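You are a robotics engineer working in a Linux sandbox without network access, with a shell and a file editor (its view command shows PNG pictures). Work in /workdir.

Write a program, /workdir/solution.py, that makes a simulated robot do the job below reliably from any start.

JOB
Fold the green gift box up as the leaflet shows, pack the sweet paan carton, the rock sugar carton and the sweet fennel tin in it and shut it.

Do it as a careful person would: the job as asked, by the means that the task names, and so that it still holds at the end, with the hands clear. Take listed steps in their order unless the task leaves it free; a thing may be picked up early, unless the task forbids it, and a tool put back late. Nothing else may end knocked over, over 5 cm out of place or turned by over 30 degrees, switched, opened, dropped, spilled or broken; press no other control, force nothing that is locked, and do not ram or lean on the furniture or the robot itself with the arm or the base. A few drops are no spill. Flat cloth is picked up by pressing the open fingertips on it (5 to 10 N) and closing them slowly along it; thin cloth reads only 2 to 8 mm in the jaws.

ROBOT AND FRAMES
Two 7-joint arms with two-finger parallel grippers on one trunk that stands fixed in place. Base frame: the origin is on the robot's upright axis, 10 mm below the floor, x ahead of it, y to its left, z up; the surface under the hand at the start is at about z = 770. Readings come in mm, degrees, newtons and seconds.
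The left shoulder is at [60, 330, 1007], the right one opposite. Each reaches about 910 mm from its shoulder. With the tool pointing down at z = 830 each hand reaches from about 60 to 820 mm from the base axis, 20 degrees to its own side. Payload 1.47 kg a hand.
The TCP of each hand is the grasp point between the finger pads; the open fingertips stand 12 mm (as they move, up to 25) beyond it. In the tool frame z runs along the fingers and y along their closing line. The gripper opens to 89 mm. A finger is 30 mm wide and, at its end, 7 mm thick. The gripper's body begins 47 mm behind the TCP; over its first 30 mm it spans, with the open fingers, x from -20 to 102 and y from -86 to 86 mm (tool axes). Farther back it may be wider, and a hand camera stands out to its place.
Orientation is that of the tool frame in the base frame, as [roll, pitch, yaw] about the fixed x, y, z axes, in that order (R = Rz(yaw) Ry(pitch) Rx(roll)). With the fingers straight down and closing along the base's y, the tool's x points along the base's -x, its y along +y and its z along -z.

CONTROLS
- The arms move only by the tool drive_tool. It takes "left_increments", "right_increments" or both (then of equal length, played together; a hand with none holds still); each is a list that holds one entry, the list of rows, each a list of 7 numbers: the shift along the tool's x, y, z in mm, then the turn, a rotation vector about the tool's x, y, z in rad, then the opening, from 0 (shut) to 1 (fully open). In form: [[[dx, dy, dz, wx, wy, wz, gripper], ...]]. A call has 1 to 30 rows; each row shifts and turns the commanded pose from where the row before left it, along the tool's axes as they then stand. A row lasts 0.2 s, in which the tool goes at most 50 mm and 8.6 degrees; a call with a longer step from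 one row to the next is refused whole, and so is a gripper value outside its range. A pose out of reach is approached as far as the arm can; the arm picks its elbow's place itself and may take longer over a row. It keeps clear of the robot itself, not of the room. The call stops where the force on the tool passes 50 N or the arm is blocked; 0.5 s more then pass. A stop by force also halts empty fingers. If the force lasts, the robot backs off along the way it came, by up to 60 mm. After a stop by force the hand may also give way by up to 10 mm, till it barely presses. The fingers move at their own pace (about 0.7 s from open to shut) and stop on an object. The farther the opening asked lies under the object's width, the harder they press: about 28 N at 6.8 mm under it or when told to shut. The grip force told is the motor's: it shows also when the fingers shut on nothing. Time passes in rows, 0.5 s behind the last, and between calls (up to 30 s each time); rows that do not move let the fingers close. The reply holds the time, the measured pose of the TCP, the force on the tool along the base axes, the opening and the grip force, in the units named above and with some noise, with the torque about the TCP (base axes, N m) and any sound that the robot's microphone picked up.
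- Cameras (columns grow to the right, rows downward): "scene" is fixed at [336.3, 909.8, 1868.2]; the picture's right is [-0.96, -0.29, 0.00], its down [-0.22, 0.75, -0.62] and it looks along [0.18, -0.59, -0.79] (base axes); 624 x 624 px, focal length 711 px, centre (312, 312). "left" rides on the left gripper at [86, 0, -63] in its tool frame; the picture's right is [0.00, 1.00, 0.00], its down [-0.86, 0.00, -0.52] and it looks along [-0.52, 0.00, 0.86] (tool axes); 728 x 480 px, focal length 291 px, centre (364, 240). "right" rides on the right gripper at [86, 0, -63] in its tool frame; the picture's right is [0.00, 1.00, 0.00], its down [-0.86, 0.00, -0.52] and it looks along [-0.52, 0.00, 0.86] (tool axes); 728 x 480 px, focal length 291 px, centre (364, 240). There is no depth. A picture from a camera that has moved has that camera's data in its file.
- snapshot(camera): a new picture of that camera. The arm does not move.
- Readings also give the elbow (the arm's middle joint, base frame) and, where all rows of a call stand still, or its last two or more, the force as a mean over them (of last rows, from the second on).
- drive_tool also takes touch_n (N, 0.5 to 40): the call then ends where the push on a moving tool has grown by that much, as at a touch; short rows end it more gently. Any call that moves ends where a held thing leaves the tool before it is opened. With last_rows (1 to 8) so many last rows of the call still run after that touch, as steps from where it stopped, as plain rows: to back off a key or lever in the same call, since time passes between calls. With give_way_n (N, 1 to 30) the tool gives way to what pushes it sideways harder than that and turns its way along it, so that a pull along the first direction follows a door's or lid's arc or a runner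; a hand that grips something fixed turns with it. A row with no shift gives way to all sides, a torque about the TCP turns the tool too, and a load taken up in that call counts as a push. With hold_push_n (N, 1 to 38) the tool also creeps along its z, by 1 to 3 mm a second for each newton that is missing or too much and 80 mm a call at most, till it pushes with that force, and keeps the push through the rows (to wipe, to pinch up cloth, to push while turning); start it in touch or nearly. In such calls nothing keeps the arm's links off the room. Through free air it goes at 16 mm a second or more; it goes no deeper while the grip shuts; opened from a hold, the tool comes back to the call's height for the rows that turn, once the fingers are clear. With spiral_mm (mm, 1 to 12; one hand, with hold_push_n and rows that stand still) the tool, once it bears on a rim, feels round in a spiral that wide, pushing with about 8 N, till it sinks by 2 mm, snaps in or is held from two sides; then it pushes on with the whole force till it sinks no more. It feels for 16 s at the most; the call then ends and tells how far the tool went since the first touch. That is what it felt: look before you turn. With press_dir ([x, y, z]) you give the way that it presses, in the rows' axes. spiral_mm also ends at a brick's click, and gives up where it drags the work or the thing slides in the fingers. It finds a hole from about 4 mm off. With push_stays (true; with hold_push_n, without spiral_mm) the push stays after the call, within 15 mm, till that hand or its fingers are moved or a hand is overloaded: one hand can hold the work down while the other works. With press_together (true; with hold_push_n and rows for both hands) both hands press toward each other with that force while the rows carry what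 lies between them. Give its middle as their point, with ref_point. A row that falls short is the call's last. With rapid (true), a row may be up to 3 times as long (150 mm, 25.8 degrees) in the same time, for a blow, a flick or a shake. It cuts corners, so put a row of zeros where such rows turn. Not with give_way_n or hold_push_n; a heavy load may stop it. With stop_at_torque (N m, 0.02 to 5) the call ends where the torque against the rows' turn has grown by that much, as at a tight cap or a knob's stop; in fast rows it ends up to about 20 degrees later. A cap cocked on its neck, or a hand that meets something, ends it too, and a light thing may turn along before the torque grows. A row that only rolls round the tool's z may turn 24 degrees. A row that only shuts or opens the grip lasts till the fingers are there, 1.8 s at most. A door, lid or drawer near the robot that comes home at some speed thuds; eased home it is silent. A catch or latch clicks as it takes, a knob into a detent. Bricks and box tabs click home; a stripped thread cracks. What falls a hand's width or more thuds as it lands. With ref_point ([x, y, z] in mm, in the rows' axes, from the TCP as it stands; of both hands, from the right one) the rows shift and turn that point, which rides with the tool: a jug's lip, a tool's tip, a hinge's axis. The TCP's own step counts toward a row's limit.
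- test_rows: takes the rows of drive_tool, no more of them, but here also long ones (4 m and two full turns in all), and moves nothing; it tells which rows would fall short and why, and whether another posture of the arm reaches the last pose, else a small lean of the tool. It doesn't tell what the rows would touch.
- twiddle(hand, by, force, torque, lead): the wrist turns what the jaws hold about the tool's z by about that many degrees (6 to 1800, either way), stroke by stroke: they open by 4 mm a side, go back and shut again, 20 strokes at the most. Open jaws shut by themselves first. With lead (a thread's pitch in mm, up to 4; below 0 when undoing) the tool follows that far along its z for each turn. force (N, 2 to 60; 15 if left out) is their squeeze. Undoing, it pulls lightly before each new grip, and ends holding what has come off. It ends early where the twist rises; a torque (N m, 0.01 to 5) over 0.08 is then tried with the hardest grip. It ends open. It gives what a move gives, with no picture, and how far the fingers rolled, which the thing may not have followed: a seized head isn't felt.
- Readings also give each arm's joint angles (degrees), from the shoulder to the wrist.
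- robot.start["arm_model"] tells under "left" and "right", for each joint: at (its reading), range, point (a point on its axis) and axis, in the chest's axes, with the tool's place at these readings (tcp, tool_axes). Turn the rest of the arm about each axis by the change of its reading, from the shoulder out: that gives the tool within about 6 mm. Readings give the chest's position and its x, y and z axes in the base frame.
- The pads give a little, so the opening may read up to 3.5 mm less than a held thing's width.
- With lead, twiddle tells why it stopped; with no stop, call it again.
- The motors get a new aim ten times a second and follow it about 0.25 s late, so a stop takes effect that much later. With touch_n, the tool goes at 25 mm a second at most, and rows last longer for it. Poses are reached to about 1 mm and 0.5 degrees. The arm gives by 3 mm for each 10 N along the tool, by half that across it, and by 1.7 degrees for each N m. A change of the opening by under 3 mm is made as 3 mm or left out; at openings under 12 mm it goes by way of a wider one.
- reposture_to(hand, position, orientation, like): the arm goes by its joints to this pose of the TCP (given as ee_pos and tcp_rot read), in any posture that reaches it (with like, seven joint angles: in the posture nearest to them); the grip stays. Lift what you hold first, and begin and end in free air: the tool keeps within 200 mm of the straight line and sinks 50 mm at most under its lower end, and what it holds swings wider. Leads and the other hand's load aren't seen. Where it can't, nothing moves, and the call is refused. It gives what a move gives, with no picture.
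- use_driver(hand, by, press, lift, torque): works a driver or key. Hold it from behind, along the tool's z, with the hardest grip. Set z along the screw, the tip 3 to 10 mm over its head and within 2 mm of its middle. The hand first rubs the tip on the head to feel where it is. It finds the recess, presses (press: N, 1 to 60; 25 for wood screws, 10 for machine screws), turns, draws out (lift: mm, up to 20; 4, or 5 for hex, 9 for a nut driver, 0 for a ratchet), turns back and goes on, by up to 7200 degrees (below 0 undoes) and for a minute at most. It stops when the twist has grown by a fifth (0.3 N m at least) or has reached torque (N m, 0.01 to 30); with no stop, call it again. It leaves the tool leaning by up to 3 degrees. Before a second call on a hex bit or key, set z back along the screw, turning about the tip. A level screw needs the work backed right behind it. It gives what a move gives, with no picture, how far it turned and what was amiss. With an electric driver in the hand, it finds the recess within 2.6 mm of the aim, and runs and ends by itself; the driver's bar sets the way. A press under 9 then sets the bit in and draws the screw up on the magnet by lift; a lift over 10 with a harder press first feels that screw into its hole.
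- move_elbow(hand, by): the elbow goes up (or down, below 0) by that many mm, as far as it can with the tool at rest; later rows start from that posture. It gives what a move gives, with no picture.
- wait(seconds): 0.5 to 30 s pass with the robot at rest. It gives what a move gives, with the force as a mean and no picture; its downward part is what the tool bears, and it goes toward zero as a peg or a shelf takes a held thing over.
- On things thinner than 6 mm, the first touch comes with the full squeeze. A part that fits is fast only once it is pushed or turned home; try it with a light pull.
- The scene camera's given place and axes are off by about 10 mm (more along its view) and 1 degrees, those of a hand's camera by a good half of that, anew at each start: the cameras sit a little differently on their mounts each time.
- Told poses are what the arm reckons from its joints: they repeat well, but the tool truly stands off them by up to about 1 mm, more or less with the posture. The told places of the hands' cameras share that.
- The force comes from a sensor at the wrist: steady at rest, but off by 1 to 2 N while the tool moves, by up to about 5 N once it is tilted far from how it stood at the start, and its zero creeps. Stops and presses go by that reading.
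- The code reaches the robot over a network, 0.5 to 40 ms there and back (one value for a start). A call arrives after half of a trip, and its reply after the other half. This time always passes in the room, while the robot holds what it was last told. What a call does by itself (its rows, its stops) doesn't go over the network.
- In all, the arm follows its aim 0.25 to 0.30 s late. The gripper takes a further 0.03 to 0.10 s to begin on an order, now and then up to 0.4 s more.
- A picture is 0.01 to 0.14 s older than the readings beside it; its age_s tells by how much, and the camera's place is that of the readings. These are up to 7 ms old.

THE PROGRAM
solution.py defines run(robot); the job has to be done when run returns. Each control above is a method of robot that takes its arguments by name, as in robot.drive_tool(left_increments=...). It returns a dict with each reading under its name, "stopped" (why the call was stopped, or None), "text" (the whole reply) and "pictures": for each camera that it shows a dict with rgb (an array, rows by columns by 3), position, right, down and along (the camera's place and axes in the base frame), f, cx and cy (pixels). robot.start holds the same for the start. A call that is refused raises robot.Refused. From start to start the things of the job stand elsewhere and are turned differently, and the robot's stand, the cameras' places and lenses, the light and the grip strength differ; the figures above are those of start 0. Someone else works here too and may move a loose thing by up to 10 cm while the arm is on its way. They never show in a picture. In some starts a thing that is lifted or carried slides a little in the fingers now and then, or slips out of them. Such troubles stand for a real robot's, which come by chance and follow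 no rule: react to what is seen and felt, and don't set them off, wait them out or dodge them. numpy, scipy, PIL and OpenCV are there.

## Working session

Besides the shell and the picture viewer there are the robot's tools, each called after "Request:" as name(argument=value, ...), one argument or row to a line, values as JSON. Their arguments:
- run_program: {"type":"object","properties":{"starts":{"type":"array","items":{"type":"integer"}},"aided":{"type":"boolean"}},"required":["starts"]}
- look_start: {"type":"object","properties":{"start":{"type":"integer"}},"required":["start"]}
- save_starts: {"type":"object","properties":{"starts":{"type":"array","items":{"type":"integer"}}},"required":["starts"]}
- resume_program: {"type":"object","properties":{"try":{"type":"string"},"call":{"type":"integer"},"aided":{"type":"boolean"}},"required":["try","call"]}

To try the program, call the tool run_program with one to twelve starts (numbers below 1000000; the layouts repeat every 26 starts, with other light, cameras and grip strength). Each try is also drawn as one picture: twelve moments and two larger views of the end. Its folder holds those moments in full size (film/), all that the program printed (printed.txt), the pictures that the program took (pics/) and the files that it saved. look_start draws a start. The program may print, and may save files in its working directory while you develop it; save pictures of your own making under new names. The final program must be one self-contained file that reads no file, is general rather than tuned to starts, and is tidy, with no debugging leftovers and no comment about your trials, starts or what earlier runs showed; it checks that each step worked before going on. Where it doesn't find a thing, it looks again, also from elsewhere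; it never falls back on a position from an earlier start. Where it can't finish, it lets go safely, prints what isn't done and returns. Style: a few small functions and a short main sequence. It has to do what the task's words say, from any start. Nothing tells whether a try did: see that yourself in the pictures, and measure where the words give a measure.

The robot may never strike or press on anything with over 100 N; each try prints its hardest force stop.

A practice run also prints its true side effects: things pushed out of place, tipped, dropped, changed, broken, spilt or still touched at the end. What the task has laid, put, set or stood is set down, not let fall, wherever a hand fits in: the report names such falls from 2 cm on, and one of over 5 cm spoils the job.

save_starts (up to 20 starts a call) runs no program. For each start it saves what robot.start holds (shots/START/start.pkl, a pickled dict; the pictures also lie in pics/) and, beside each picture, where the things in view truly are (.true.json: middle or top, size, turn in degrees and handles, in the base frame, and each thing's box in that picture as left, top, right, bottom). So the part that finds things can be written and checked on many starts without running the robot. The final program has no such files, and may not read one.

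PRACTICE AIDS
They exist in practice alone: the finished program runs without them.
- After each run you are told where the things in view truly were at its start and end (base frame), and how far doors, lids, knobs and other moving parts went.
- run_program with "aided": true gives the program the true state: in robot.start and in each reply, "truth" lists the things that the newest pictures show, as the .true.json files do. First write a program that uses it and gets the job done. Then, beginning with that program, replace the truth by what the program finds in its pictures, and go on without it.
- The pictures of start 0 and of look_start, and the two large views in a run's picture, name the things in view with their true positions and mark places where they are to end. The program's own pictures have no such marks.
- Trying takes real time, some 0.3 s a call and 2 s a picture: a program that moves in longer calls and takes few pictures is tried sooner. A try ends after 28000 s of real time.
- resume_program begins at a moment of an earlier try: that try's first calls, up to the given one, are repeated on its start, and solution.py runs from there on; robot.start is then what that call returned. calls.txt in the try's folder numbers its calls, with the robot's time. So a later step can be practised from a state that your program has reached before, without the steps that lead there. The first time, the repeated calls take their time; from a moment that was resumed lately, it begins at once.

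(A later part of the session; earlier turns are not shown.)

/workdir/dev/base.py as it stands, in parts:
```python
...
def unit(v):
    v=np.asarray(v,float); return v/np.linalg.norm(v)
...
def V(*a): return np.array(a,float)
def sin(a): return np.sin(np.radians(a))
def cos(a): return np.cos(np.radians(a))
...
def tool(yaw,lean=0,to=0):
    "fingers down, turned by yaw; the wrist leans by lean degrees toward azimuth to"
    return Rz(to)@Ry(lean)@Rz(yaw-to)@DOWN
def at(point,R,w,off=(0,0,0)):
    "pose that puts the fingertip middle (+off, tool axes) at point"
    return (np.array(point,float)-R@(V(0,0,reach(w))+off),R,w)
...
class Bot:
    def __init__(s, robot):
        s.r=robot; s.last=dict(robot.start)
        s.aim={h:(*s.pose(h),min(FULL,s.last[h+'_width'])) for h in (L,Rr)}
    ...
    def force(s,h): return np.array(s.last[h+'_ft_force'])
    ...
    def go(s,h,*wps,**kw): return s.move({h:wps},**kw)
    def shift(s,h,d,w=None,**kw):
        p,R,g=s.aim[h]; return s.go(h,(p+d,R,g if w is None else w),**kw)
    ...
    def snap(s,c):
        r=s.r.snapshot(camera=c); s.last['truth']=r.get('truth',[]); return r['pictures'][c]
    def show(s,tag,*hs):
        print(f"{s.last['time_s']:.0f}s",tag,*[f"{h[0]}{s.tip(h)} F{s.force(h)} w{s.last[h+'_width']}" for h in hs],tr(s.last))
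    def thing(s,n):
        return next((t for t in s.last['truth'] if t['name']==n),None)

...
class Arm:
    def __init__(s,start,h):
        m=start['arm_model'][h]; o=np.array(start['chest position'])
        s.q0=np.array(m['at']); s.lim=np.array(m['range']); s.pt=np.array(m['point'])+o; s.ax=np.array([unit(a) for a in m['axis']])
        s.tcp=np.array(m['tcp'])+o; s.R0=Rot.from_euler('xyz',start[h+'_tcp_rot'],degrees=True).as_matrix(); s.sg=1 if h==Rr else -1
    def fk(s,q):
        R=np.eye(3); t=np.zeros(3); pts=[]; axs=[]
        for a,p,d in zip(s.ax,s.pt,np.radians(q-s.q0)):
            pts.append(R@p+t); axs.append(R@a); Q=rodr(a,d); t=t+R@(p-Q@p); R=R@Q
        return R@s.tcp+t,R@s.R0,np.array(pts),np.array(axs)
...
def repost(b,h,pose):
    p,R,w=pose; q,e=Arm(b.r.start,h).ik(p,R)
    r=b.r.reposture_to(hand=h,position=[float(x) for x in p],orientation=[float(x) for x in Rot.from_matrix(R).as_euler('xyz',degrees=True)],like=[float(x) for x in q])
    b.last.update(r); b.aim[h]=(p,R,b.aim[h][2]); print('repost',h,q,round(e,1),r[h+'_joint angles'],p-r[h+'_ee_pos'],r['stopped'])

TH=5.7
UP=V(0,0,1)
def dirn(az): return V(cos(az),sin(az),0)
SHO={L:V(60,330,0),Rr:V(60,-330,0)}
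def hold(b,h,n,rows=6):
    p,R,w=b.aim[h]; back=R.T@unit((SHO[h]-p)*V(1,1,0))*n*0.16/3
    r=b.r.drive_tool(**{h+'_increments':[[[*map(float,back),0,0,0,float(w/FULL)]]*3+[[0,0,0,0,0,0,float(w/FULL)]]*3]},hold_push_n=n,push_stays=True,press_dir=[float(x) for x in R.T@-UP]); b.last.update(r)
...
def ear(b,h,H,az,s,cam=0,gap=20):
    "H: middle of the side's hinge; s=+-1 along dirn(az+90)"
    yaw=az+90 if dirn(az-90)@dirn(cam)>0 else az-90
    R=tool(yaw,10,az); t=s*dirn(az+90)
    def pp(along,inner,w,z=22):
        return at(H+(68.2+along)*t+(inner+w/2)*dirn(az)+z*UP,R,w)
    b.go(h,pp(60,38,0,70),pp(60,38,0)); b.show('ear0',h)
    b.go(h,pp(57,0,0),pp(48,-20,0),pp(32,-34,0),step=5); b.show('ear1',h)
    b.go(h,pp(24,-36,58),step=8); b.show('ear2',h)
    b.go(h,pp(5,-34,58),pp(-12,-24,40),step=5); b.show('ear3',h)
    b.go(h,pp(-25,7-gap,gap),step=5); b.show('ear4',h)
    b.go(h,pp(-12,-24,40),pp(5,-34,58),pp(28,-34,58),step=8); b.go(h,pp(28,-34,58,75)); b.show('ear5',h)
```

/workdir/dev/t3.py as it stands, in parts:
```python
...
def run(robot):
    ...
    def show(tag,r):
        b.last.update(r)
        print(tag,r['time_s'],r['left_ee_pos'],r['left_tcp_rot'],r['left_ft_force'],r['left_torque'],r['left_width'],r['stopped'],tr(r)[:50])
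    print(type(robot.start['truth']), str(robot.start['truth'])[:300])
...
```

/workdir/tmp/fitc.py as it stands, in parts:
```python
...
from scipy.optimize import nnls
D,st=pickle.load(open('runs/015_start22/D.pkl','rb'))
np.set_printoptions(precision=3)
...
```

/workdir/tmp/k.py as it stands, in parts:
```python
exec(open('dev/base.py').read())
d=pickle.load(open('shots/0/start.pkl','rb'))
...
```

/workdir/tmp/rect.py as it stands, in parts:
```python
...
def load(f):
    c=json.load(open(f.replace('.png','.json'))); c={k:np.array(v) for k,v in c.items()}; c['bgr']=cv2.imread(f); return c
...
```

```bash
cd /workdir
python3 - <<'E'
s=open('dev/base.py').read()
s=s[:s.index('def hold(b,h,n')]
s+='''
def give(b,h):
    t,Q,pts,axs=Arm(START,h).fk(np.array(b.last[h+'_joint angles'])); J=np.cross(axs,t-pts).T/1000
    return J*V(2.13,1.13,0,.76,0,2.1,0)@J.T+.24*np.eye(3)
def sync(b,h): b.aim[h]=(*b.pose(h),b.aim[h][2])
def press(b,h,F,tries=6,along=None):
    u=unit(F if along is None else along)
    for i in range(tries):
        p,R,w=b.aim[h]; b.go(h,(b.pose(h)[0]+give(b,h)@F,R,w),step=4)
        if -b.force(h)@u>0.75*F@u: return True
    return False
def pin(b,h,P,R,F):
    b.go(h,at(P+90*UP,R,0),at(P+16*UP,R,0)); b.go(h,at(P+7*UP,R,0),step=4); press(b,h,-8*UP); press(b,h,F); b.show('pin',h)
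def unpin(b,h,up=80):
    p,R,w=b.aim[h]; q=b.pose(h)[0]; b.go(h,(q,R,w),(q+10*UP,R,w),(q+up*UP,R,w),step=30)
def boxframe(b,z):
    t=b.thing('green gift box'); return V(*t['centre'][:2],z),t['yaw']
def pusher(H,az,cam):
    "shut fingers, outer face toward the hinge; returns pose(n,z,lean) of leading corner"
    yaw=az+90 if dirn(az-90)@dirn(cam)>0 else az-90
    def pose(n,z,lean,w=0):
        R=tool(yaw,lean,az); return at(H+n*dirn(az)+z*UP,R,w,V(0,-(TH+w/2)*np.sign(R[:,1]@dirn(az)),0))
    return pose
def under(th,r): return r*cos(th)+1.5*sin(th),1.5+r*sin(th)-1.5*cos(th)
def plus(pose,d): return (pose[0]+d,pose[1],pose[2])
def lift(b,h,H,az,length,cam=0,P=12,T=3,lean0=3):
    pp=pusher(H,az,cam); out=dirn(az)
    b.go(h,pp(length+6,70,lean0),pp(length+6,8,lean0)); sync(b,h); b.go(h,pp(length+6,0.5,lean0),step=4)
    press(b,h,-4*UP); b.show('down',h)
    press(b,h,-3*UP-P*out,along=-out); b.show('edge',h)
    d=b.pose(h)[0]-pp(length,0,lean0)[0]; print('   edge off',d)
    pp=pusher(H+d,az,cam); C=give(b,h)
    def step(th):
        rad=out*cos(th)+UP*sin(th); tan=UP*cos(th)-out*sin(th)
        return plus(pp(*under(th,length),lean0+th*0.45),C@(-rad*np.interp(th,[0,25,50],[P,P,0])+tan*T*min(1,th/12)))
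    for A in (10,20,30,40,50):
        b.go(h,*[step(th) for th in np.linspace(A-7.5,A,4)]); b.show(f'lift{A}',h)
    return pp
def fold(b,h,H,az,length,top,cam=0,**kw):
    pp=lift(b,h,H,az,length,cam,**kw)
    b.go(h,*[pp(*under(th,np.interp(th,[50,80],[length,length-11])),25) for th in np.linspace(55,top,16)]); b.show('top',h)
    return pp
'''
s=s.replace("s.r=robot; s.last=dict(robot.start)","global START; START=pickle.loads(bytes.fromhex(ARMS)); s.r=robot; s.last=dict(robot.start)").replace("Arm(b.r.start,h)","Arm(START,h)")
import pickle
D,st=pickle.load(open('runs/015_start22/D.pkl','rb'))
keep={k:st[k] for k in ('arm_model','chest position','left_tcp_rot','right_tcp_rot')}
open('dev/arms.py','w').write("ARMS='%s'\n"%pickle.dumps(keep).hex())
open('dev/base.py','w').write(s)
print(st['arm_model']['left'])
E
cat > dev/t11.py <<'E'
def ear(b,h,H,az,s,cam=0,top=120,side=68):
    "H: middle of the side's hinge; s=+-1 along dirn(az+90)"
    yaw=az+90 if dirn(az-90)@dirn(cam)>0 else az-90
    R=tool(yaw,90-side,az); t=s*dirn(az+90); up=dirn(az)*cos(side)+UP*sin(side); inn=UP*cos(side)-dirn(az)*sin(side)
    def pp(along,inner,z=15): return at(H+(68.2+along)*t+inner*inn+z*up,R,0)
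    def on(e,r=45): return pp(r*cos(e)+1.5*sin(e)+15,r*sin(e)-1.5*cos(e)-TH)
    b.go(h,plus(pp(55,-25,25),60*UP),pp(55,-25,25)); b.show('ear0',h)
    b.go(h,*[on(e,40) for e in range(0,61,10)],step=8); b.show('ear1',h)
    b.go(h,*[on(e,40) for e in range(70,91,10)],step=8); b.show('ear2',h)
    b.go(h,*[on(e,40) for e in range(100,top+1,10)],step=8); b.show('ear3',h)
    b.go(h,*[on(e,40) for e in range(top,39,-20)]); b.go(h,plus(on(40,40),60*up)); b.show('ear4',h)
def run(robot):
    b=Bot(robot); Z=764
    C,yaw=boxframe(b,Z)
    repost(b,L,at(C+V(0,140,150),tool(180),0)); repost(b,Rr,at(C+V(-50,-200,150),tool(180),0))
    pin(b,L,C,tool(180),-12*UP); b.shift(L,V(-88,30,0),step=6); unpin(b,L); b.shift(L,V(0,140,30)); b.show('dragged')
    for work,other,side in ((L,Rr,180),(Rr,L,0)):
        C,yaw=boxframe(b,Z); az=yaw+side
        pin(b,other,C-25*dirn(az),tool(yaw-90,20,az+180),-26*UP+6*dirn(az))
        C,yaw=boxframe(b,Z); H=C+81.5*dirn(az)
        pp=fold(b,work,H,az,49,133)
        b.go(work,*[pp(*under(th,38),25) for th in np.linspace(125,45,6)],pp(50,70,20),step=12); b.show('free',work,other)
        C,yaw=boxframe(b,Z); H=C+81.5*dirn(az)
        ear(b,work,H,az,1); ear(b,work,H,az,-1)
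        b.snap('scene')
        b.go(work,at(C+190*dirn(az)+100*UP,tool(180),0))
        unpin(b,other); b.go(other,at(C-170*dirn(az)+100*UP,tool(180),0))
    b.snap('scene'); b.show('end')
E
cat > mk <<'E'
#!/bin/sh
cd /workdir; cat dev/arms.py dev/base.py dev/$1.py > solution.py; python3 -c "import solution"
E
chmod +x mk; ./mk t11
```

```text
{'at': [62.04, -23.38, -33.3, 115.77, -12.41, 84.01, -147.58], 'range': [[-175.0, 175.0], [-116.0, 118.0], [-175.0, 175.0], [-3.0, 181.0], [-175.0, 175.0], [-95.0, 178.0], [-175.0, 175.0]], 'point': [[60.0, 330.0, 0.0], [60.0, 330.0, 0.0], [5.5, 432.7, 268.9], [49.8, 410.6, 286.4], [353.5, 239.1, 327.2], [353.5, 239.1, 327.2], [417.9, 198.0, 230.5]], 'axis': [[0.0, 0.0, -1.0], [0.8833, 0.4688, 0.0], [0.186, -0.3505, -0.9179], [0.5021, 0.8369, -0.2178], [-0.8415, 0.5309, 0.1004], [0.5333, 0.8459, -0.004], [-0.0013, 0.0056, 1.0]], 'slides': [False, False, False, False, False, False, False], 'tcp': [418.1, 197.2, 80.7], 'tool_axes': [[-1.0, -0.0034, -0.0013], [-0.0034, 1.0, -0.0056], [0.0013, -0.0056, -1.0]]}
```

Request:
run_program(
  starts=[22],
  aided=true,
)

```text
start 22: the program ran to its end; ended at 129 s after 86 calls; force stops 0; side effects: none; picture: runs/016_start22/film.png
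truly, at the start (base frame, mm): green gift box middle [582.0, 174.0, 765.0], turned -94.0 degrees; sweet paan carton middle [621.0, -170.0, 782.0], turned -107.0 degrees; green gift box inside top [584.0, 173.0, 767.0], turned -94.0 degrees; rock sugar carton middle [547.0, -132.0, 782.0], turned -107.0 degrees; sweet fennel tin middle [525.0, -238.0, 782.0], turned -107.0 degrees; green gift box inner wall middle [431.0, 184.0, 765.0], turned to 0.0 degrees (shut 90.0, open 0.0); green gift box wall top middle [458.0, 182.0, 765.0], turned to -0.0 degrees (shut 90.0, open 0.0); green gift box front wall middle [486.0, 180.0, 765.0], turned to -0.0 degrees (shut 90.0, open 0.0); sweets board middle [573.0, -192.0, 768.0], turned -107.0 degrees; green gift box left front ear middle [492.0, 286.0, 765.0], turned to -0.0 degrees (shut 90.0, open 0.0); green gift box right front ear middle [478.0, 74.0, 765.0], turned to -0.0 degrees (shut 90.0, open 0.0); green gift box left side middle [589.0, 279.0, 765.0], turned to -0.0 degrees (shut 90.0, open 0.0); green gift box right side middle [575.0, 68.0, 765.0], turned to -0.0 degrees (shut 90.0, open 0.0); green gift box back wall middle [678.0, 167.0, 765.0], turned to -0.0 degrees (shut 90.0, open 0.0); green gift box left back ear middle [685.0, 273.0, 765.0], turned to 0.0 degrees (shut 90.0, open 0.0); green gift box right back ear middle [670.0, 61.0, 765.0], turned to 0.0 degrees (shut 90.0, open 0.0)
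truly, at the end (base frame, mm): green gift box middle [504.0, 199.0, 765.0], turned -95.0 degrees; sweet paan carton middle [621.0, -170.0, 782.0], turned -107.0 degrees; green gift box inside top [506.0, 199.0, 767.0], turned -95.0 degrees; rock sugar carton middle [547.0, -132.0, 782.0], turned -107.0 degrees; sweet fennel tin middle [525.0, -238.0, 782.0], turned -107.0 degrees; green gift box left side middle [513.0, 305.0, 765.0], turned to 0.0 degrees (shut 90.0, open 0.0); green gift box right side middle [496.0, 93.0, 765.0], turned to 0.0 degrees (shut 90.0, open 0.0); green gift box left back ear middle [608.0, 297.0, 765.0], turned to 0.0 degrees (shut 90.0, open 0.0); green gift box left front ear middle [416.0, 313.0, 765.0], turned to 0.0 degrees (shut 90.0, open 0.0); green gift box right front ear middle [398.0, 101.0, 765.0], turned to 0.0 degrees (shut 90.0, open 0.0); green gift box right back ear middle [591.0, 85.0, 765.0], turned to 0.0 degrees (shut 90.0, open 0.0); green gift box back wall middle [600.0, 191.0, 765.0], turned to 0.0 degrees (shut 90.0, open 0.0); green gift box front wall middle [408.0, 207.0, 765.0], turned to 0.0 degrees (shut 90.0, open 0.0); green gift box left lid wing middle [702.0, 278.0, 765.0], turned to 0.0 degrees (shut 90.0, open 0.0); green gift box wall top middle [381.0, 209.0, 765.0], turned to -0.0 degrees (shut 90.0, open 0.0); green gift box right lid wing middle [686.0, 88.0, 765.0], turned to 0.0 degrees (shut 90.0, open 0.0)
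truly, parts that move: green gift box inner wall turns from 90 (shut) to 0 (open) degrees: 0 at the start, 0 to 0 on the way, -0 at the end; green gift box wall top turns from 90 (shut) to 0 (open) degrees: -0 at the start, -0 to -0 on the way, -0 at the end; green gift box front wall turns from 90 (shut) to 0 (open) degrees: -0 at the start, -0 to -0 on the way, 0 at the end; green gift box left front ear turns from 90 (shut) to 0 (open) degrees: -0 at the start, -0 to -0 on the way, 0 at the end; green gift box right front ear turns from 90 (shut) to 0 (open) degrees: -0 at the start, -0 to -0 on the way, 0 at the end; green gift box left side turns from 90 (shut) to 0 (open) degrees: -0 at the start, -0 to -0 on the way, 0 at the end; green gift box right side turns from 90 (shut) to 0 (open) degrees: -0 at the start, -0 to -0 on the way, 0 at the end; green gift box back wall turns from 90 (shut) to 0 (open) degrees: -0 at the start, -0 to -0 on the way, 0 at the end
.1 0.  0.4] w0.0 r[502.4 174.1 766.8] F[ 2.5 -4.7 22.9] w0.0 [506, 200, 765] y-95 t0
51s ear0 l[393.  324.6 778. ] F[0.  0.  0.7] w0.0 [506, 200, 765] y-95 t0
54s ear1 l[407.5 270.1 789.6] F[-0.1 -0.1  0.4] w0.0 [506, 200, 765] y-95 t0
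55s ear2 l[426.7 262.4 791.8] F[0.1 0.  0.6] w0.0 [506, 200, 765] y-95 t0
56s ear3 l[446.8 265.2 789.9] F[0.  0.  0.7] w0.0 [506, 200, 765] y-95 t0
59s ear4 l[399.9 302.1 841.9] F[0.1 0.  0.2] w0.0 [506, 200, 765] y-95 t0
61s ear0 l[639.  302.7 778.1] F[0.2 0.1 0.3] w0.0 [506, 200, 765] y-95 t0
63s ear1 l[615.4 251.2 788.7] F[0.3 0.  0.4] w0.0 [506, 200, 765] y-95 t0
65s ear2 l[595.9 248.  791.3] F[ 0.1 -0.1  0.5] w0.0 [506, 200, 765] y-95 t0
66s ear3 l[575.7 253.8 790. ] F[ 0.2 -0.2  0.4] w0.0 [506, 200, 765] y-95 t0
68s ear4 l[628.2 281.5 841. ] F[-0.1  0.   0.1] w0.0 [506, 200, 765] y-95 t0
79s pin l[507.  224.8 767.8] F[ 0.4  4.5 22.8] w0.0 [505, 200, 765] y-95 t0
83s down r[491.8  58.8 763.9] F[ 0.2 -0.2  3.4] w0.0 [505, 200, 765] y-95 t0
91s edge r[477.8 109.4 768. ] F[ 0.   0.4 -0.3] w0.0 [505, 199, 765] y-95 t0
   edge off [-15.3  44.9   4.3]
92s lift10 r[476.  119.  779.5] F[0.2 0.1 0. ] w0.0 [505, 199, 765] y-95 t0
94s lift20 r[475.3 121.  786.2] F[ 0.1  0.3 -0.5] w0.0 [505, 199, 765] y-95 t0
96s lift30 r[475.7 122.2 791.6] F[ 0.2  0.1 -0.5] w0.0 [505, 199, 765] y-95 t0
97s lift40 r[477.2 124.6 798.6] F[ 0.3  0.2 -0.5] w0.0 [505, 199, 765] y-95 t0
99s lift50 r[479.2 128.8 805.6] F[ 0.1  0.4 -0.3] w0.0 [505, 199, 765] y-95 t0
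102s top r[483.6 184.  796.4] F[ 0.3  0.  -0.2] w0.0 [505, 199, 765] y-95 t0
105s free r[477.5 108.6 836.1] F[ 0.1  0.1 -0.3] w0.0 l[506.9 224.2 767.7] F[-0.9  3.8 22.6] w0.0 [505, 199, 765] y-95 t0
107s ear0 r[617.2  75.4 777.5] F[-0.2 -0.1 -0.6] w0.0 [505, 199, 765] y-95 t0
110s ear1 r[603.8 129.7 788.4] F[ 0.3  0.2 -0.7] w0.0 [505, 199, 765] y-95 t0
111s ear2 r[584.2 136.8 790.7] F[0.2 0.  0. ] w0.0 [505, 199, 765] y-95 t0
112s ear3 r[563.6 134.5 788.8] F[ 0.2  0.  -0.3] w0.0 [505, 199, 765] y-95 t0
115s ear4 r[610.8  97.8 840.6] F[ 0.   0.  -0.2] w0.0 [505, 199, 765] y-95 t0
117s ear0 r[371.3  96.7 777.7] F[ 0.   0.3 -0.4] w0.0 [505, 199, 765] y-95 t0
119s ear1 r[394.7 148.3 788.5] F[ 0.   0.2 -0.5] w0.0 [505, 199, 765] y-95 t0
120s ear2 r[415.4 151.9 791. ] F[ 0.2  0.2 -0.4] w0.0 [505, 199, 765] y-95 t0
122s ear3 r[434.6 146.4 789. ] F[ 0.2  0.1 -0.7] w0.0 [505, 199, 765] y-95 t0
124s ear4 r[381.8 118.2 841.3] F[ 0.3  0.  -0.3] w0.0 [505, 199, 765] y-95 t0
129s end [504, 199, 765] y-95 t0
```

```bash
cd /workdir; head -32 runs/016_start22/printed.txt | cut -c1-150
```

```text
repost left [  1.7  11.4  -0.  107.7  -0.   60.9   1.8] 0.0 [3.2, 11.5, -1.6, 107.6, 0.6, 60.9, 1.1] [-0.7 -0.1 -0.1] None
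repost right [32.8 18.8  0.  97.5  0.  63.7 32.7] 0.0 [32.6, 18.7, 0.3, 97.6, -0.2, 63.7, 32.7] [ 0.5 -0.2 -0. ] None
13s pin l[580.9 174.3 767.5] F[-0.2  0.7 11.8] w0.0 [582, 173, 765] y-94 t0
20s dragged [506, 199, 765] y-95 t0
27s pin r[502.5 173.6 766.8] F[ 2.1 -5.8 23.7] w0.0 [506, 199, 765] y-95 t0
30s down l[518.2 340.2 765. ] F[-0.3  0.8  3.3] w0.0 [506, 199, 765] y-95 t0
36s edge l[512.8 297.4 767.7] F[0.3 2.3 4.1] w0.0 [506, 200, 765] y-95 t0
   edge off [ -5.2 -37.3   4. ]
37s lift10 l[511.3 287.7 776.3] F[-0.1  0.1  0.1] w0.0 [506, 200, 765] y-95 t0
39s lift20 l[511.7 285.7 783.7] F[-0.2  0.   0.1] w0.0 [506, 200, 765] y-95 t0
40s lift30 l[510.7 284.8 790.8] F[0.  0.1 0.4] w0.0 [506, 200, 765] y-95 t0
42s lift40 l[511.5 282.7 798.3] F[-0.1  0.1  0.4] w0.0 [506, 200, 765] y-95 t0
43s lift50 l[512.1 279.1 805.6] F[-0.2  0.1  0.1] w0.0 [506, 200, 765] y-95 t0
47s top l[506.1 223.1 796.9] F[ 0.  -0.1  0.5] w0.0 [506, 200, 765] y-95 t0
50s free l[513.1 298.4 836.7] F[0.1 0.  0.4] w0.0 r[502.4 174.1 766.8] F[ 2.5 -4.7 22.9] w0.0 [506, 200, 765] y-95 t0
51s ear0 l[393.  324.6 778. ] F[0.  0.  0.7] w0.0 [506, 200, 765] y-95 t0
54s ear1 l[407.5 270.1 789.6] F[-0.1 -0.1  0.4] w0.0 [506, 200, 765] y-95 t0
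55s ear2 l[426.7 262.4 791.8] F[0.1 0.  0.6] w0.0 [506, 200, 765] y-95 t0
56s ear3 l[446.8 265.2 789.9] F[0.  0.  0.7] w0.0 [506, 200, 765] y-95 t0
59s ear4 l[399.9 302.1 841.9] F[0.1 0.  0.2] w0.0 [506, 200, 765] y-95 t0
61s ear0 l[639.  302.7 778.1] F[0.2 0.1 0.3] w0.0 [506, 200, 765] y-95 t0
63s ear1 l[615.4 251.2 788.7] F[0.3 0.  0.4] w0.0 [506, 200, 765] y-95 t0
65s ear2 l[595.9 248.  791.3] F[ 0.1 -0.1  0.5] w0.0 [506, 200, 765] y-95 t0
66s ear3 l[575.7 253.8 790. ] F[ 0.2 -0.2  0.4] w0.0 [506, 200, 765] y-95 t0
68s ear4 l[628.2 281.5 841. ] F[-0.1  0.   0.1] w0.0 [506, 200, 765] y-95 t0
79s pin l[507.  224.8 767.8] F[ 0.4  4.5 22.8] w0.0 [505, 200, 765] y-95 t0
83s down r[491.8  58.8 763.9] F[ 0.2 -0.2  3.4] w0.0 [505, 200, 765] y-95 t0
91s edge r[477.8 109.4 768. ] F[ 0.   0.4 -0.3] w0.0 [505, 199, 765] y-95 t0
   edge off [-15.3  44.9   4.3]
92s lift10 r[476.  119.  779.5] F[0.2 0.1 0. ] w0.0 [505, 199, 765] y-95 t0
94s lift20 r[475.3 121.  786.2] F[ 0.1  0.3 -0.5] w0.0 [505, 199, 765] y-95 t0
96s lift30 r[475.7 122.2 791.6] F[ 0.2  0.1 -0.5] w0.0 [505, 199, 765] y-95 t0
```

```bash
cd /workdir; grep -n "" runs/016_start22/calls.txt | sed -n 14,22p | cut -c1-100
cat > dev/t12.py <<'E'
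def run(robot):
    b=Bot(robot); Z=764.5
    C,yaw=boxframe(b,Z); az=yaw+180; out=dirn(az); h=L; H=C+81.5*out
    for kind in ('outer','side','pad'):
        def pp(n,z,lean):
            if kind=='side':
                R=tool(az+180,lean,az); return at(H+n*out+z*UP,R,0,V(-15,0,0))
            R=tool(az+90,lean,az); sg=np.sign(R[:,1]@out)
            return at(H+n*out+z*UP,R,0,V(0,-TH*sg,0)) if kind=='outer' else at(H+n*out+z*UP,R,50,V(0,25*sg,0))
        l0=7 if kind=='pad' else 1
        b.go(h,pp(55,40,l0),pp(55,8,l0)); sync(b,h); b.go(h,pp(54,0.5,l0),step=4); press(b,h,-5*UP); p0=b.pose(h)[0]
        s=kind
        for i in range(9):
            b.shift(h,-2*out); s+=f" {(b.pose(h)[0]-p0)@-out:.1f}/{b.pose(h)[0][2]-p0[2]:.1f}:{b.force(h)@out:.0f},{b.force(h)[2]:.0f}"
            if b.force(h)@out>11: break
        print(s); s=''
        if b.force(h)@out>9:
            for i in range(4):
                b.shift(h,3.2*UP-0.3*out,step=2); s+=f" {b.force(h)@out:.1f},{b.force(h)[2]:.1f}:{b.thing('green gift box left side')['now']}"
            s+=' |'
            for i in range(8):
                b.shift(h,1.2*out); a=b.thing('green gift box left side')['now']; s+=f" {b.force(h)@out:.1f},{b.force(h)[2]:.1f}:{a}"
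                if a<2: break
            print(s)
        b.shift(h,15*out); b.shift(h,40*UP)
E
./mk t12
```

```text
14:14 25.2 s drive_tool
15:15 26.8 s drive_tool
16:16 28.2 s drive_tool
17:17 29.1 s drive_tool
18:18 29.9 s drive_tool
19:19 31.1 s drive_tool
20:20 32.1 s drive_tool
21:21 33.0 s drive_tool
22:22 34.0 s drive_tool
```

Request:
resume_program(
  try="016_start22",
  call=16,
  aided=true,
)

```text
start 22: the program ran to its end; ended at 91 s after 68 calls; force stops 0; side effects: giftbox is still touched; picture: runs/017_start22/film.png
truly, at the start (base frame, mm): green gift box middle [582.0, 174.0, 765.0], turned -94.0 degrees; sweet paan carton middle [621.0, -170.0, 782.0], turned -107.0 degrees; green gift box inside top [584.0, 173.0, 767.0], turned -94.0 degrees; rock sugar carton middle [547.0, -132.0, 782.0], turned -107.0 degrees; sweet fennel tin middle [525.0, -238.0, 782.0], turned -107.0 degrees; green gift box inner wall middle [431.0, 184.0, 765.0], turned to 0.0 degrees (shut 90.0, open 0.0); green gift box wall top middle [458.0, 182.0, 765.0], turned to -0.0 degrees (shut 90.0, open 0.0); green gift box front wall middle [486.0, 180.0, 765.0], turned to -0.0 degrees (shut 90.0, open 0.0); sweets board middle [573.0, -192.0, 768.0], turned -107.0 degrees; green gift box left front ear middle [492.0, 286.0, 765.0], turned to -0.0 degrees (shut 90.0, open 0.0); green gift box right front ear middle [478.0, 74.0, 765.0], turned to -0.0 degrees (shut 90.0, open 0.0); green gift box left side middle [589.0, 279.0, 765.0], turned to -0.0 degrees (shut 90.0, open 0.0); green gift box right side middle [575.0, 68.0, 765.0], turned to -0.0 degrees (shut 90.0, open 0.0); green gift box back wall middle [678.0, 167.0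, 765.0], turned to -0.0 degrees (shut 90.0, open 0.0); green gift box left back ear middle [685.0, 273.0, 765.0], turned to 0.0 degrees (shut 90.0, open 0.0); green gift box right back ear middle [670.0, 61.0, 765.0], turned to 0.0 degrees (shut 90.0, open 0.0)
truly, at the end (base frame, mm): green gift box middle [505.0, 200.0, 765.0], turned -94.0 degrees; sweet paan carton middle [621.0, -170.0, 782.0], turned -107.0 degrees; green gift box inside top [507.0, 199.0, 767.0], turned -94.0 degrees; rock sugar carton middle [547.0, -132.0, 782.0], turned -107.0 degrees; sweet fennel tin middle [525.0, -238.0, 782.0], turned -107.0 degrees; green gift box right side middle [497.0, 94.0, 765.0], turned to 0.0 degrees (shut 90.0, open 0.0); green gift box left side middle [513.0, 305.0, 765.0], turned to 0.0 degrees (shut 90.0, open 0.0); green gift box front wall middle [409.0, 207.0, 765.0], turned to 0.0 degrees (shut 90.0, open 0.0); green gift box back wall middle [601.0, 192.0, 765.0], turned to 0.0 degrees (shut 90.0, open 0.0); green gift box right front ear middle [400.0, 101.0, 765.0], turned to 0.0 degrees (shut 90.0, open 0.0); green gift box left back ear middle [609.0, 298.0, 765.0], turned to 0.0 degrees (shut 90.0, open 0.0); green gift box right back ear middle [592.0, 87.0, 765.0], turned to 0.0 degrees (shut 90.0, open 0.0); green gift box left front ear middle [416.0, 313.0, 765.0], turned to 0.0 degrees (shut 90.0, open 0.0); green gift box wall top middle [381.0, 209.0, 765.0], turned to -0.0 degrees (shut 90.0, open 0.0); green gift box inner wall middle [354.0, 211.0, 765.0], turned to -0.0 degrees (shut 90.0, open 0.0); green gift box lid middle [692.0, 185.0, 765.0], turned to -0.0 degrees (shut 90.0, open 0.0)
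truly, parts that move: green gift box inner wall turns from 90 (shut) to 0 (open) degrees: 0 at the start, 0 to 0 on the way, -0 at the end; green gift box wall top turns from 90 (shut) to 0 (open) degrees: -0 at the start, -0 to -0 on the way, -0 at the end; green gift box front wall turns from 90 (shut) to 0 (open) degrees: -0 at the start, -0 to -0 on the way, 0 at the end; green gift box left front ear turns from 90 (shut) to 0 (open) degrees: -0 at the start, -0 to -0 on the way, 0 at the end; green gift box right front ear turns from 90 (shut) to 0 (open) degrees: -0 at the start, -0 to -0 on the way, 0 at the end; green gift box left side turns from 90 (shut) to 0 (open) degrees: -0 at the start, -0 to 13.2 on the way, 0 at the end; green gift box right side turns from 90 (shut) to 0 (open) degrees: -0 at the start, -0 to -0 on the way, 0 at the end; green gift box back wall turns from 90 (shut) to 0 (open) degrees: -0 at the start, -0 to -0 on the way, 0 at the end
outer 0.1/0.0:3,7 1.5/0.2:4,7 3.0/0.1:4,7 4.5/0.0:5,4 5.0/0.0:8,4 5.2/0.1:10,4 5.6/0.2:13,4
 13.5,0.2:1.3 12.8,0.1:4.3 12.9,0.0:8.4 12.5,-0.4:11.7 | 11.3,-0.7:12.0 10.3,-0.1:11.8 8.2,-1.1:11.1 7.0,-0.9:11.2 5.4,-0.8:10.8 4.2,-0.8:10.0 0.1,0.3:-0.0
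side 0.1/0.0:2,5 1.7/-0.2:3,5 3.8/0.1:3,5 4.9/0.1:4,5 5.0/0.0:7,5 5.0/0.0:9,5 5.1/0.1:12,5
 12.6,0.2:0.9 13.7,0.1:4.0 13.3,-0.3:7.6 13.1,-0.6:12.3 | 10.8,0.0:11.7 9.5,-1.1:11.9 7.5,-0.8:11.9 6.3,-0.9:11.3 -0.1,0.4:-0.0
pad 0.9/0.0:2,5 2.1/-0.2:3,5 4.6/-0.1:3,5 5.7/-0.3:4,5 6.1/-0.4:5,5 7.0/-0.5:8,5 7.3/-0.6:11,3 7.4/-0.5:12,2
 12.9,0.3:2.2 12.0,0.0:5.2 12.3,-0.1:9.0 11.8,-0.4:12.9 | 10.6,-0.6:13.0 9.5,-0.7:13.2 7.8,-0.9:12.8 6.9,-0.6:11.8 5.9,-0.9:11.2 4.4,-0.8:10.2 -0.3,0.3:0.0
```

```bash
cd /workdir; python3 - <<'E'
s=open('dev/base.py').read()
s=s.replace("""    press(b,h,-4*UP); b.show('down',h)
    press(b,h,-3*UP-P*out,along=-out); b.show('edge',h)
    d=b.pose(h)[0]-pp(length,0,lean0)[0]; print('   edge off',d)
""","""    press(b,h,-5*UP); b.shift(h,-10*out,step=2.5); b.show('down',h)
    ok=press(b,h,-3*UP-P*out,along=-out,tries=2); b.show('edge',h)
    d=b.pose(h)[0]-pp(length,0,lean0)[0]; print('   edge off',d)
    assert ok
""").replace("lean0=3","lean0=1").replace("""    for A in (10,20,30,40,50):
        b.go(h,*[step(th) for th in np.linspace(A-7.5,A,4)]); b.show(f'lift{A}',h)""","""    for A in (12.5,25,37.5,50):
        b.go(h,*[step(th) for th in np.linspace(A-10,A,5)]); b.show(f'lift{A}',h)
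        assert np.linalg.norm(b.force(h))>1""")
open('dev/base.py','w').write(s)
s=open('dev/t11.py').read()
a=s.index("    repost(b,L"); e=s.index("    for work,other")
s=s[:a]+s[e:]
s=s.replace("        pin(b,other","        if side==180: b.aim[other]=plus(b.aim[other],-give(b,other)@b.force(other))\n        else: pin(b,other")
open('dev/t13.py','w').write(s)
E
./mk t13
```

```text
(no output)
```

Request:
resume_program(
  try="016_start22",
  call=16,
  aided=true,
)

```text
start 22: the program crashed; ended at 39 s after 8 calls; force stops 0; side effects: giftbox is still touched; picture: runs/018_start22/film.png
truly, at the start (base frame, mm): green gift box middle [582.0, 174.0, 765.0], turned -94.0 degrees; sweet paan carton middle [621.0, -170.0, 782.0], turned -107.0 degrees; green gift box inside top [584.0, 173.0, 767.0], turned -94.0 degrees; rock sugar carton middle [547.0, -132.0, 782.0], turned -107.0 degrees; sweet fennel tin middle [525.0, -238.0, 782.0], turned -107.0 degrees; green gift box inner wall middle [431.0, 184.0, 765.0], turned to 0.0 degrees (shut 90.0, open 0.0); green gift box wall top middle [458.0, 182.0, 765.0], turned to -0.0 degrees (shut 90.0, open 0.0); green gift box front wall middle [486.0, 180.0, 765.0], turned to -0.0 degrees (shut 90.0, open 0.0); sweets board middle [573.0, -192.0, 768.0], turned -107.0 degrees; green gift box left front ear middle [492.0, 286.0, 765.0], turned to -0.0 degrees (shut 90.0, open 0.0); green gift box right front ear middle [478.0, 74.0, 765.0], turned to -0.0 degrees (shut 90.0, open 0.0); green gift box left side middle [589.0, 279.0, 765.0], turned to -0.0 degrees (shut 90.0, open 0.0); green gift box right side middle [575.0, 68.0, 765.0], turned to -0.0 degrees (shut 90.0,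 open 0.0); green gift box back wall middle [678.0, 167.0, 765.0], turned to -0.0 degrees (shut 90.0, open 0.0); green gift box left back ear middle [685.0, 273.0, 765.0], turned to 0.0 degrees (shut 90.0, open 0.0); green gift box right back ear middle [670.0, 61.0, 765.0], turned to 0.0 degrees (shut 90.0, open 0.0)
truly, at the end (base frame, mm): green gift box middle [506.0, 199.0, 765.0], turned -95.0 degrees; sweet paan carton middle [621.0, -170.0, 782.0], turned -107.0 degrees; green gift box inside top [508.0, 199.0, 767.0], turned -95.0 degrees; sweet fennel tin middle [525.0, -238.0, 782.0], turned -107.0 degrees; green gift box left side middle [515.0, 305.0, 770.0], turned to 10.9 degrees (shut 90.0, open 0.0); green gift box right side middle [497.0, 94.0, 765.0], turned to 0.0 degrees (shut 90.0, open 0.0); green gift box front wall middle [410.0, 208.0, 765.0], turned to 0.0 degrees (shut 90.0, open 0.0); green gift box back wall middle [602.0, 191.0, 765.0], turned to 0.0 degrees (shut 90.0, open 0.0); green gift box left back ear middle [610.0, 296.0, 770.0], turned to 0.0 degrees (shut 90.0, open 0.0); green gift box left front ear middle [418.0, 313.0, 770.0], turned to 0.0 degrees (shut 90.0, open 0.0); green gift box right front ear middle [400.0, 102.0, 765.0], turned to 0.0 degrees (shut 90.0, open 0.0); green gift box right back ear middle [593.0, 86.0, 765.0], turned to 0.0 degrees (shut 90.0, open 0.0); green gift box wall top middle [382.0, 210.0, 765.0], turned to -0.0 degrees (shut 90.0, open 0.0); green gift box inner wall middle [355.0, 212.0, 765.0], turned to -0.0 degrees (shut 90.0, open 0.0); green gift box lid middle [693.0, 184.0, 765.0], turned to -0.0 degrees (shut 90.0, open 0.0); green gift box left lid wing middle [704.0, 278.0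, 765.0], turned to 0.0 degrees (shut 90.0, open 0.0)
truly, parts that move: green gift box inner wall turns from 90 (shut) to 0 (open) degrees: 0 at the start, 0 to 0 on the way, -0 at the end; green gift box wall top turns from 90 (shut) to 0 (open) degrees: -0 at the start, -0 to -0 on the way, -0 at the end; green gift box front wall turns from 90 (shut) to 0 (open) degrees: -0 at the start, -0 to -0 on the way, 0 at the end; green gift box left front ear turns from 90 (shut) to 0 (open) degrees: -0 at the start, -0 to -0 on the way, 0 at the end; green gift box right front ear turns from 90 (shut) to 0 (open) degrees: -0 at the start, -0 to -0 on the way, 0 at the end; green gift box left side turns from 90 (shut) to 0 (open) degrees: -0 at the start, -0 to 24.7 on the way, 10.9 at the end; green gift box right side turns from 90 (shut) to 0 (open) degrees: -0 at the start, -0 to -0 on the way, 0 at the end; green gift box back wall turns from 90 (shut) to 0 (open) degrees: -0 at the start, -0 to -0 on the way, 0 at the end
33s down l[518.9 335.1 764.7] F[1.1 5.3 5. ] w0.0 [506, 200, 765] y-95 t0
34s edge l[518.9 334.1 764.8] F[ 0.7 10.8  3.6] w0.0 [506, 200, 765] y-95 t0
   edge off [ 0.9 -0.7  0.9]
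35s lift12.5 l[518.6 332.7 774.8] F[ 2.  11.4 -0.7] w0.0 [506, 199, 765] y-95 t0 Lside:13
37s lift25 l[518.6 329.1 784.3] F[ 1.  10.7  1.1] w0.0 [506, 199, 765] y-95 t0 Lside:25
39s lift37.5 l[518.2 320.  792.7] F[0.1 0.  0.3] w0.0 [506, 199, 765] y-95 t0 Lside:11
Traceback (most recent call last):
  File "solution.py", line 180, in run
    pp=fold(b,work,H,az,49,133)
  File "solution.py", line 158, in fold
    pp=lift(b,h,H,az,length,cam,**kw)
  File "solution.py", line 155, in lift
    assert np.linalg.norm(b.force(h))>1
           ^^^^^^^^^^^^^^^^^^^^^^^^^^^^
AssertionError
```

```bash
cd /workdir; python3 - <<'E'
s=open('dev/base.py').read()
s=s.replace("lean0+th*0.45),C@(-rad*np.interp(th,[0,25,50],[P,P,0])+tan","lean0+th*0.3),C@(-rad*P+tan").replace("P=12,T=3,","P=14,T=3.5,")
s=s.replace("""    for A in (12.5,25,37.5,50):
        b.go(h,*[step(th) for th in np.linspace(A-10,A,5)]); b.show(f'lift{A}',h)
        assert np.linalg.norm(b.force(h))>1""","""    b.go(h,*[step(th) for th in np.linspace(3,39,13)]); b.show(f'lift',h)
    assert np.linalg.norm(b.force(h))>1
    b.go(h,pp(*under(36,length+3),15),pp(*under(22,length+4),23),pp(length+3,7,30),step=8); b.show('rest',h)""")
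s=s.replace("""    b.go(h,*[pp(*under(th,np.interp(th,[50,80],[length,length-11])),25) for th in np.linspace(55,top,16)]); b.show('top',h)""",
"""    b.go(h,*[pp(*under(th,length-10),30) for th in np.linspace(15,45,5)],step=6); b.show('45',h)
    b.go(h,*[pp(*under(th,length-10),30) for th in np.linspace(52,top,13)],step=6); b.show('top',h)""")
open('dev/base.py','w').write(s)
E
./mk t13
```

```text
(no output)
```

Request:
resume_program(
  try="016_start22",
  call=16,
  aided=true,
)

```text
start 22: the program ran to its end; ended at 123 s after 58 calls; force stops 0; side effects: none; picture: runs/019_start22/film.png
truly, at the start (base frame, mm): green gift box middle [582.0, 174.0, 765.0], turned -94.0 degrees; sweet paan carton middle [621.0, -170.0, 782.0], turned -107.0 degrees; green gift box inside top [584.0, 173.0, 767.0], turned -94.0 degrees; rock sugar carton middle [547.0, -132.0, 782.0], turned -107.0 degrees; sweet fennel tin middle [525.0, -238.0, 782.0], turned -107.0 degrees; green gift box inner wall middle [431.0, 184.0, 765.0], turned to 0.0 degrees (shut 90.0, open 0.0); green gift box wall top middle [458.0, 182.0, 765.0], turned to -0.0 degrees (shut 90.0, open 0.0); green gift box front wall middle [486.0, 180.0, 765.0], turned to -0.0 degrees (shut 90.0, open 0.0); sweets board middle [573.0, -192.0, 768.0], turned -107.0 degrees; green gift box left front ear middle [492.0, 286.0, 765.0], turned to -0.0 degrees (shut 90.0, open 0.0); green gift box right front ear middle [478.0, 74.0, 765.0], turned to -0.0 degrees (shut 90.0, open 0.0); green gift box left side middle [589.0, 279.0, 765.0], turned to -0.0 degrees (shut 90.0, open 0.0); green gift box right side middle [575.0, 68.0, 765.0], turned to -0.0 degrees (shut 90.0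, open 0.0); green gift box back wall middle [678.0, 167.0, 765.0], turned to -0.0 degrees (shut 90.0, open 0.0); green gift box left back ear middle [685.0, 273.0, 765.0], turned to 0.0 degrees (shut 90.0, open 0.0); green gift box right back ear middle [670.0, 61.0, 765.0], turned to 0.0 degrees (shut 90.0, open 0.0)
truly, at the end (base frame, mm): green gift box middle [507.0, 199.0, 765.0], turned -95.0 degrees; green gift box inside top [508.0, 199.0, 767.0], turned -95.0 degrees; rock sugar carton middle [547.0, -132.0, 782.0], turned -107.0 degrees; sweet fennel tin middle [525.0, -238.0, 782.0], turned -107.0 degrees; green gift box left side middle [514.0, 291.0, 787.0], turned to 63.4 degrees (shut 90.0, open 0.0); green gift box right side middle [499.0, 106.0, 787.0], turned to 62.8 degrees (shut 90.0, open 0.0); green gift box left back ear middle [590.0, 262.0, 799.0], turned to 68.5 degrees (shut 90.0, open 0.0); green gift box left front ear middle [432.0, 274.0, 799.0], turned to 65.2 degrees (shut 90.0, open 0.0); green gift box right back ear middle [579.0, 122.0, 799.0], turned to 67.2 degrees (shut 90.0, open 0.0); green gift box right front ear middle [420.0, 136.0, 799.0], turned to 64.9 degrees (shut 90.0, open 0.0); green gift box front wall middle [411.0, 207.0, 765.0], turned to 0.0 degrees (shut 90.0, open 0.0); green gift box back wall middle [602.0, 191.0, 765.0], turned to -0.0 degrees (shut 90.0, open 0.0); green gift box left lid wing middle [704.0, 278.0, 765.0], turned to 0.0 degrees (shut 90.0, open 0.0); green gift box wall top middle [383.0, 209.0, 765.0], turned to -0.0 degrees (shut 90.0, open 0.0); sweets board middle [573.0, -192.0, 768.0], turned -107.0 degrees; green gift box inner wall middle [355.0, 211.0, 765.0], turned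 to -0.0 degrees (shut 90.0, open 0.0)
truly, parts that move: green gift box inner wall turns from 90 (shut) to 0 (open) degrees: 0 at the start, 0 to 0 on the way, -0 at the end; green gift box wall top turns from 90 (shut) to 0 (open) degrees: -0 at the start, -0 to -0 on the way, -0 at the end; green gift box front wall turns from 90 (shut) to 0 (open) degrees: -0 at the start, -0 to -0 on the way, 0 at the end; green gift box left front ear turns from 90 (shut) to 0 (open) degrees: -0 at the start, -0 to 130.3 on the way, 65.2 at the end; green gift box right front ear turns from 90 (shut) to 0 (open) degrees: -0 at the start, -0 to 128.3 on the way, 64.9 at the end; green gift box left side turns from 90 (shut) to 0 (open) degrees: -0 at the start, -0 to 130.7 on the way, 63.4 at the end; green gift box right side turns from 90 (shut) to 0 (open) degrees: -0 at the start, -0 to 130.8 on the way, 62.8 at the end; green gift box back wall turns from 90 (shut) to 0 (open) degrees: -0 at the start, -0 to -0 on the way, -0 at the end
s ear3 l[576.1 253.  789.2] F[ 1.1 -0.5  1. ] w0.0 [506, 200, 765] y-95 t0 LBear:130 Lside:64 LFear:65
68s ear4 l[628.9 281.5 840.2] F[0.  0.  0.2] w0.0 [506, 200, 765] y-95 t0 LBear:68 Lside:63 LFear:65
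78s pin l[509.5 224.2 767.7] F[-2.9  6.4 27.2] w0.0 [506, 199, 765] y-95 t0 Lside:63 LBear:68 LFear:65
83s down r[494.3  62.8 763.5] F[-0.7 -5.1  7.3] w0.0 [506, 199, 765] y-95 t0 Lside:63 LBear:68 LFear:65
84s edge r[494.4  64.  763.4] F[ -0.9 -11.    3.7] w0.0 [506, 199, 765] y-95 t0 Lside:63 LBear:68 LFear:65
   edge off [ 0.3  1.1 -0.5]
88s lift r[495.   74.2 790.7] F[ -0.5 -11.7   3.7] w0.0 [506, 199, 765] y-95 t0 Rside:35 Lside:63 LBear:68 LFear:65
90s rest r[493.6  61.9 766.6] F[ 0.2  0.2 -0.8] w0.0 [506, 199, 765] y-95 t0 Rside:12 Lside:63 LBear:68 LFear:65
92s 45 r[497.1  79.2 789.1] F[ -3.3 -10.1   3.7] w0.0 [506, 200, 765] y-95 t0 Rside:43 Lside:63 LBear:68 LFear:65
95s top r[501.7 138.5 792.8] F[ 0.6 -1.9  2.3] w0.0 [506, 199, 765] y-95 t0 Rside:131 Lside:63 LBear:68 LFear:65
98s free r[493.8  63.4 831.1] F[ 0.   0.4 -0.3] w0.0 l[510.  224.2 767.6] F[-2.5  6.  27. ] w0.0 [506, 199, 765] y-95 t0 Lside:63 Rside:65 LBear:68 LFear:65
100s ear0 r[618.8  75.2 777.6] F[ 0.2  0.1 -0.1] w0.0 [507, 199, 765] y-95 t0 Lside:63 LBear:68 LFear:65 Rside:65
103s ear1 r[604.3 128.5 786.6] F[0.9 0.  0.4] w0.0 [507, 199, 765] y-95 t0 RBear:60 Lside:63 LBear:68 LFear:65 Rside:69
105s ear2 r[585.7 136.2 789.4] F[ 0.6 -0.5 -0.5] w0.0 [507, 199, 765] y-95 t0 RBear:92 Lside:63 LBear:68 LFear:65 Rside:67
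106s ear3 r[564.6 134.5 788.6] F[ 0.8  0.4 -0.2] w0.0 [507, 199, 765] y-95 t0 RBear:133 Lside:63 Rside:65 LBear:68 LFear:65
109s ear4 r[612.   97.1 839.8] F[ 0.2  0.  -0.1] w0.0 [507, 199, 765] y-95 t0 Lside:63 RBear:67 LBear:68 LFear:65 Rside:63
111s ear0 r[372.7  95.8 777.2] F[0.1 0.1 0. ] w0.0 [507, 199, 765] y-95 t0 Lside:63 LBear:68 LFear:65 Rside:63 RBear:67
113s ear1 r[396.2 147.  787.3] F[-0.7 -0.4 -0.2] w0.0 [507, 199, 765] y-95 t0 RFear:58 Lside:63 LBear:68 LFear:65 Rside:68 RBear:67
114s ear2 r[415.9 150.9 789.9] F[-0.6  0.4 -0.1] w0.0 [507, 199, 765] y-95 t0 RFear:87 Lside:63 LBear:68 LFear:65 Rside:67 RBear:67
116s ear3 r[435.7 145.1 788.5] F[-1.   0.5 -0.1] w0.0 [507, 199, 765] y-95 t0 RFear:128 Lside:63 Rside:64 LBear:68 LFear:65 RBear:67
118s ear4 r[383.2 117.2 839.8] F[ 0.   0.2 -0.4] w0.0 [507, 199, 765] y-95 t0 Lside:63 RFear:65 LBear:68 LFear:65 Rside:63 RBear:67
123s end [507, 199, 765] y-95 t0 Lside:63 Rside:63 LBear:68 LFear:65 RBear:67 RFear:65
```

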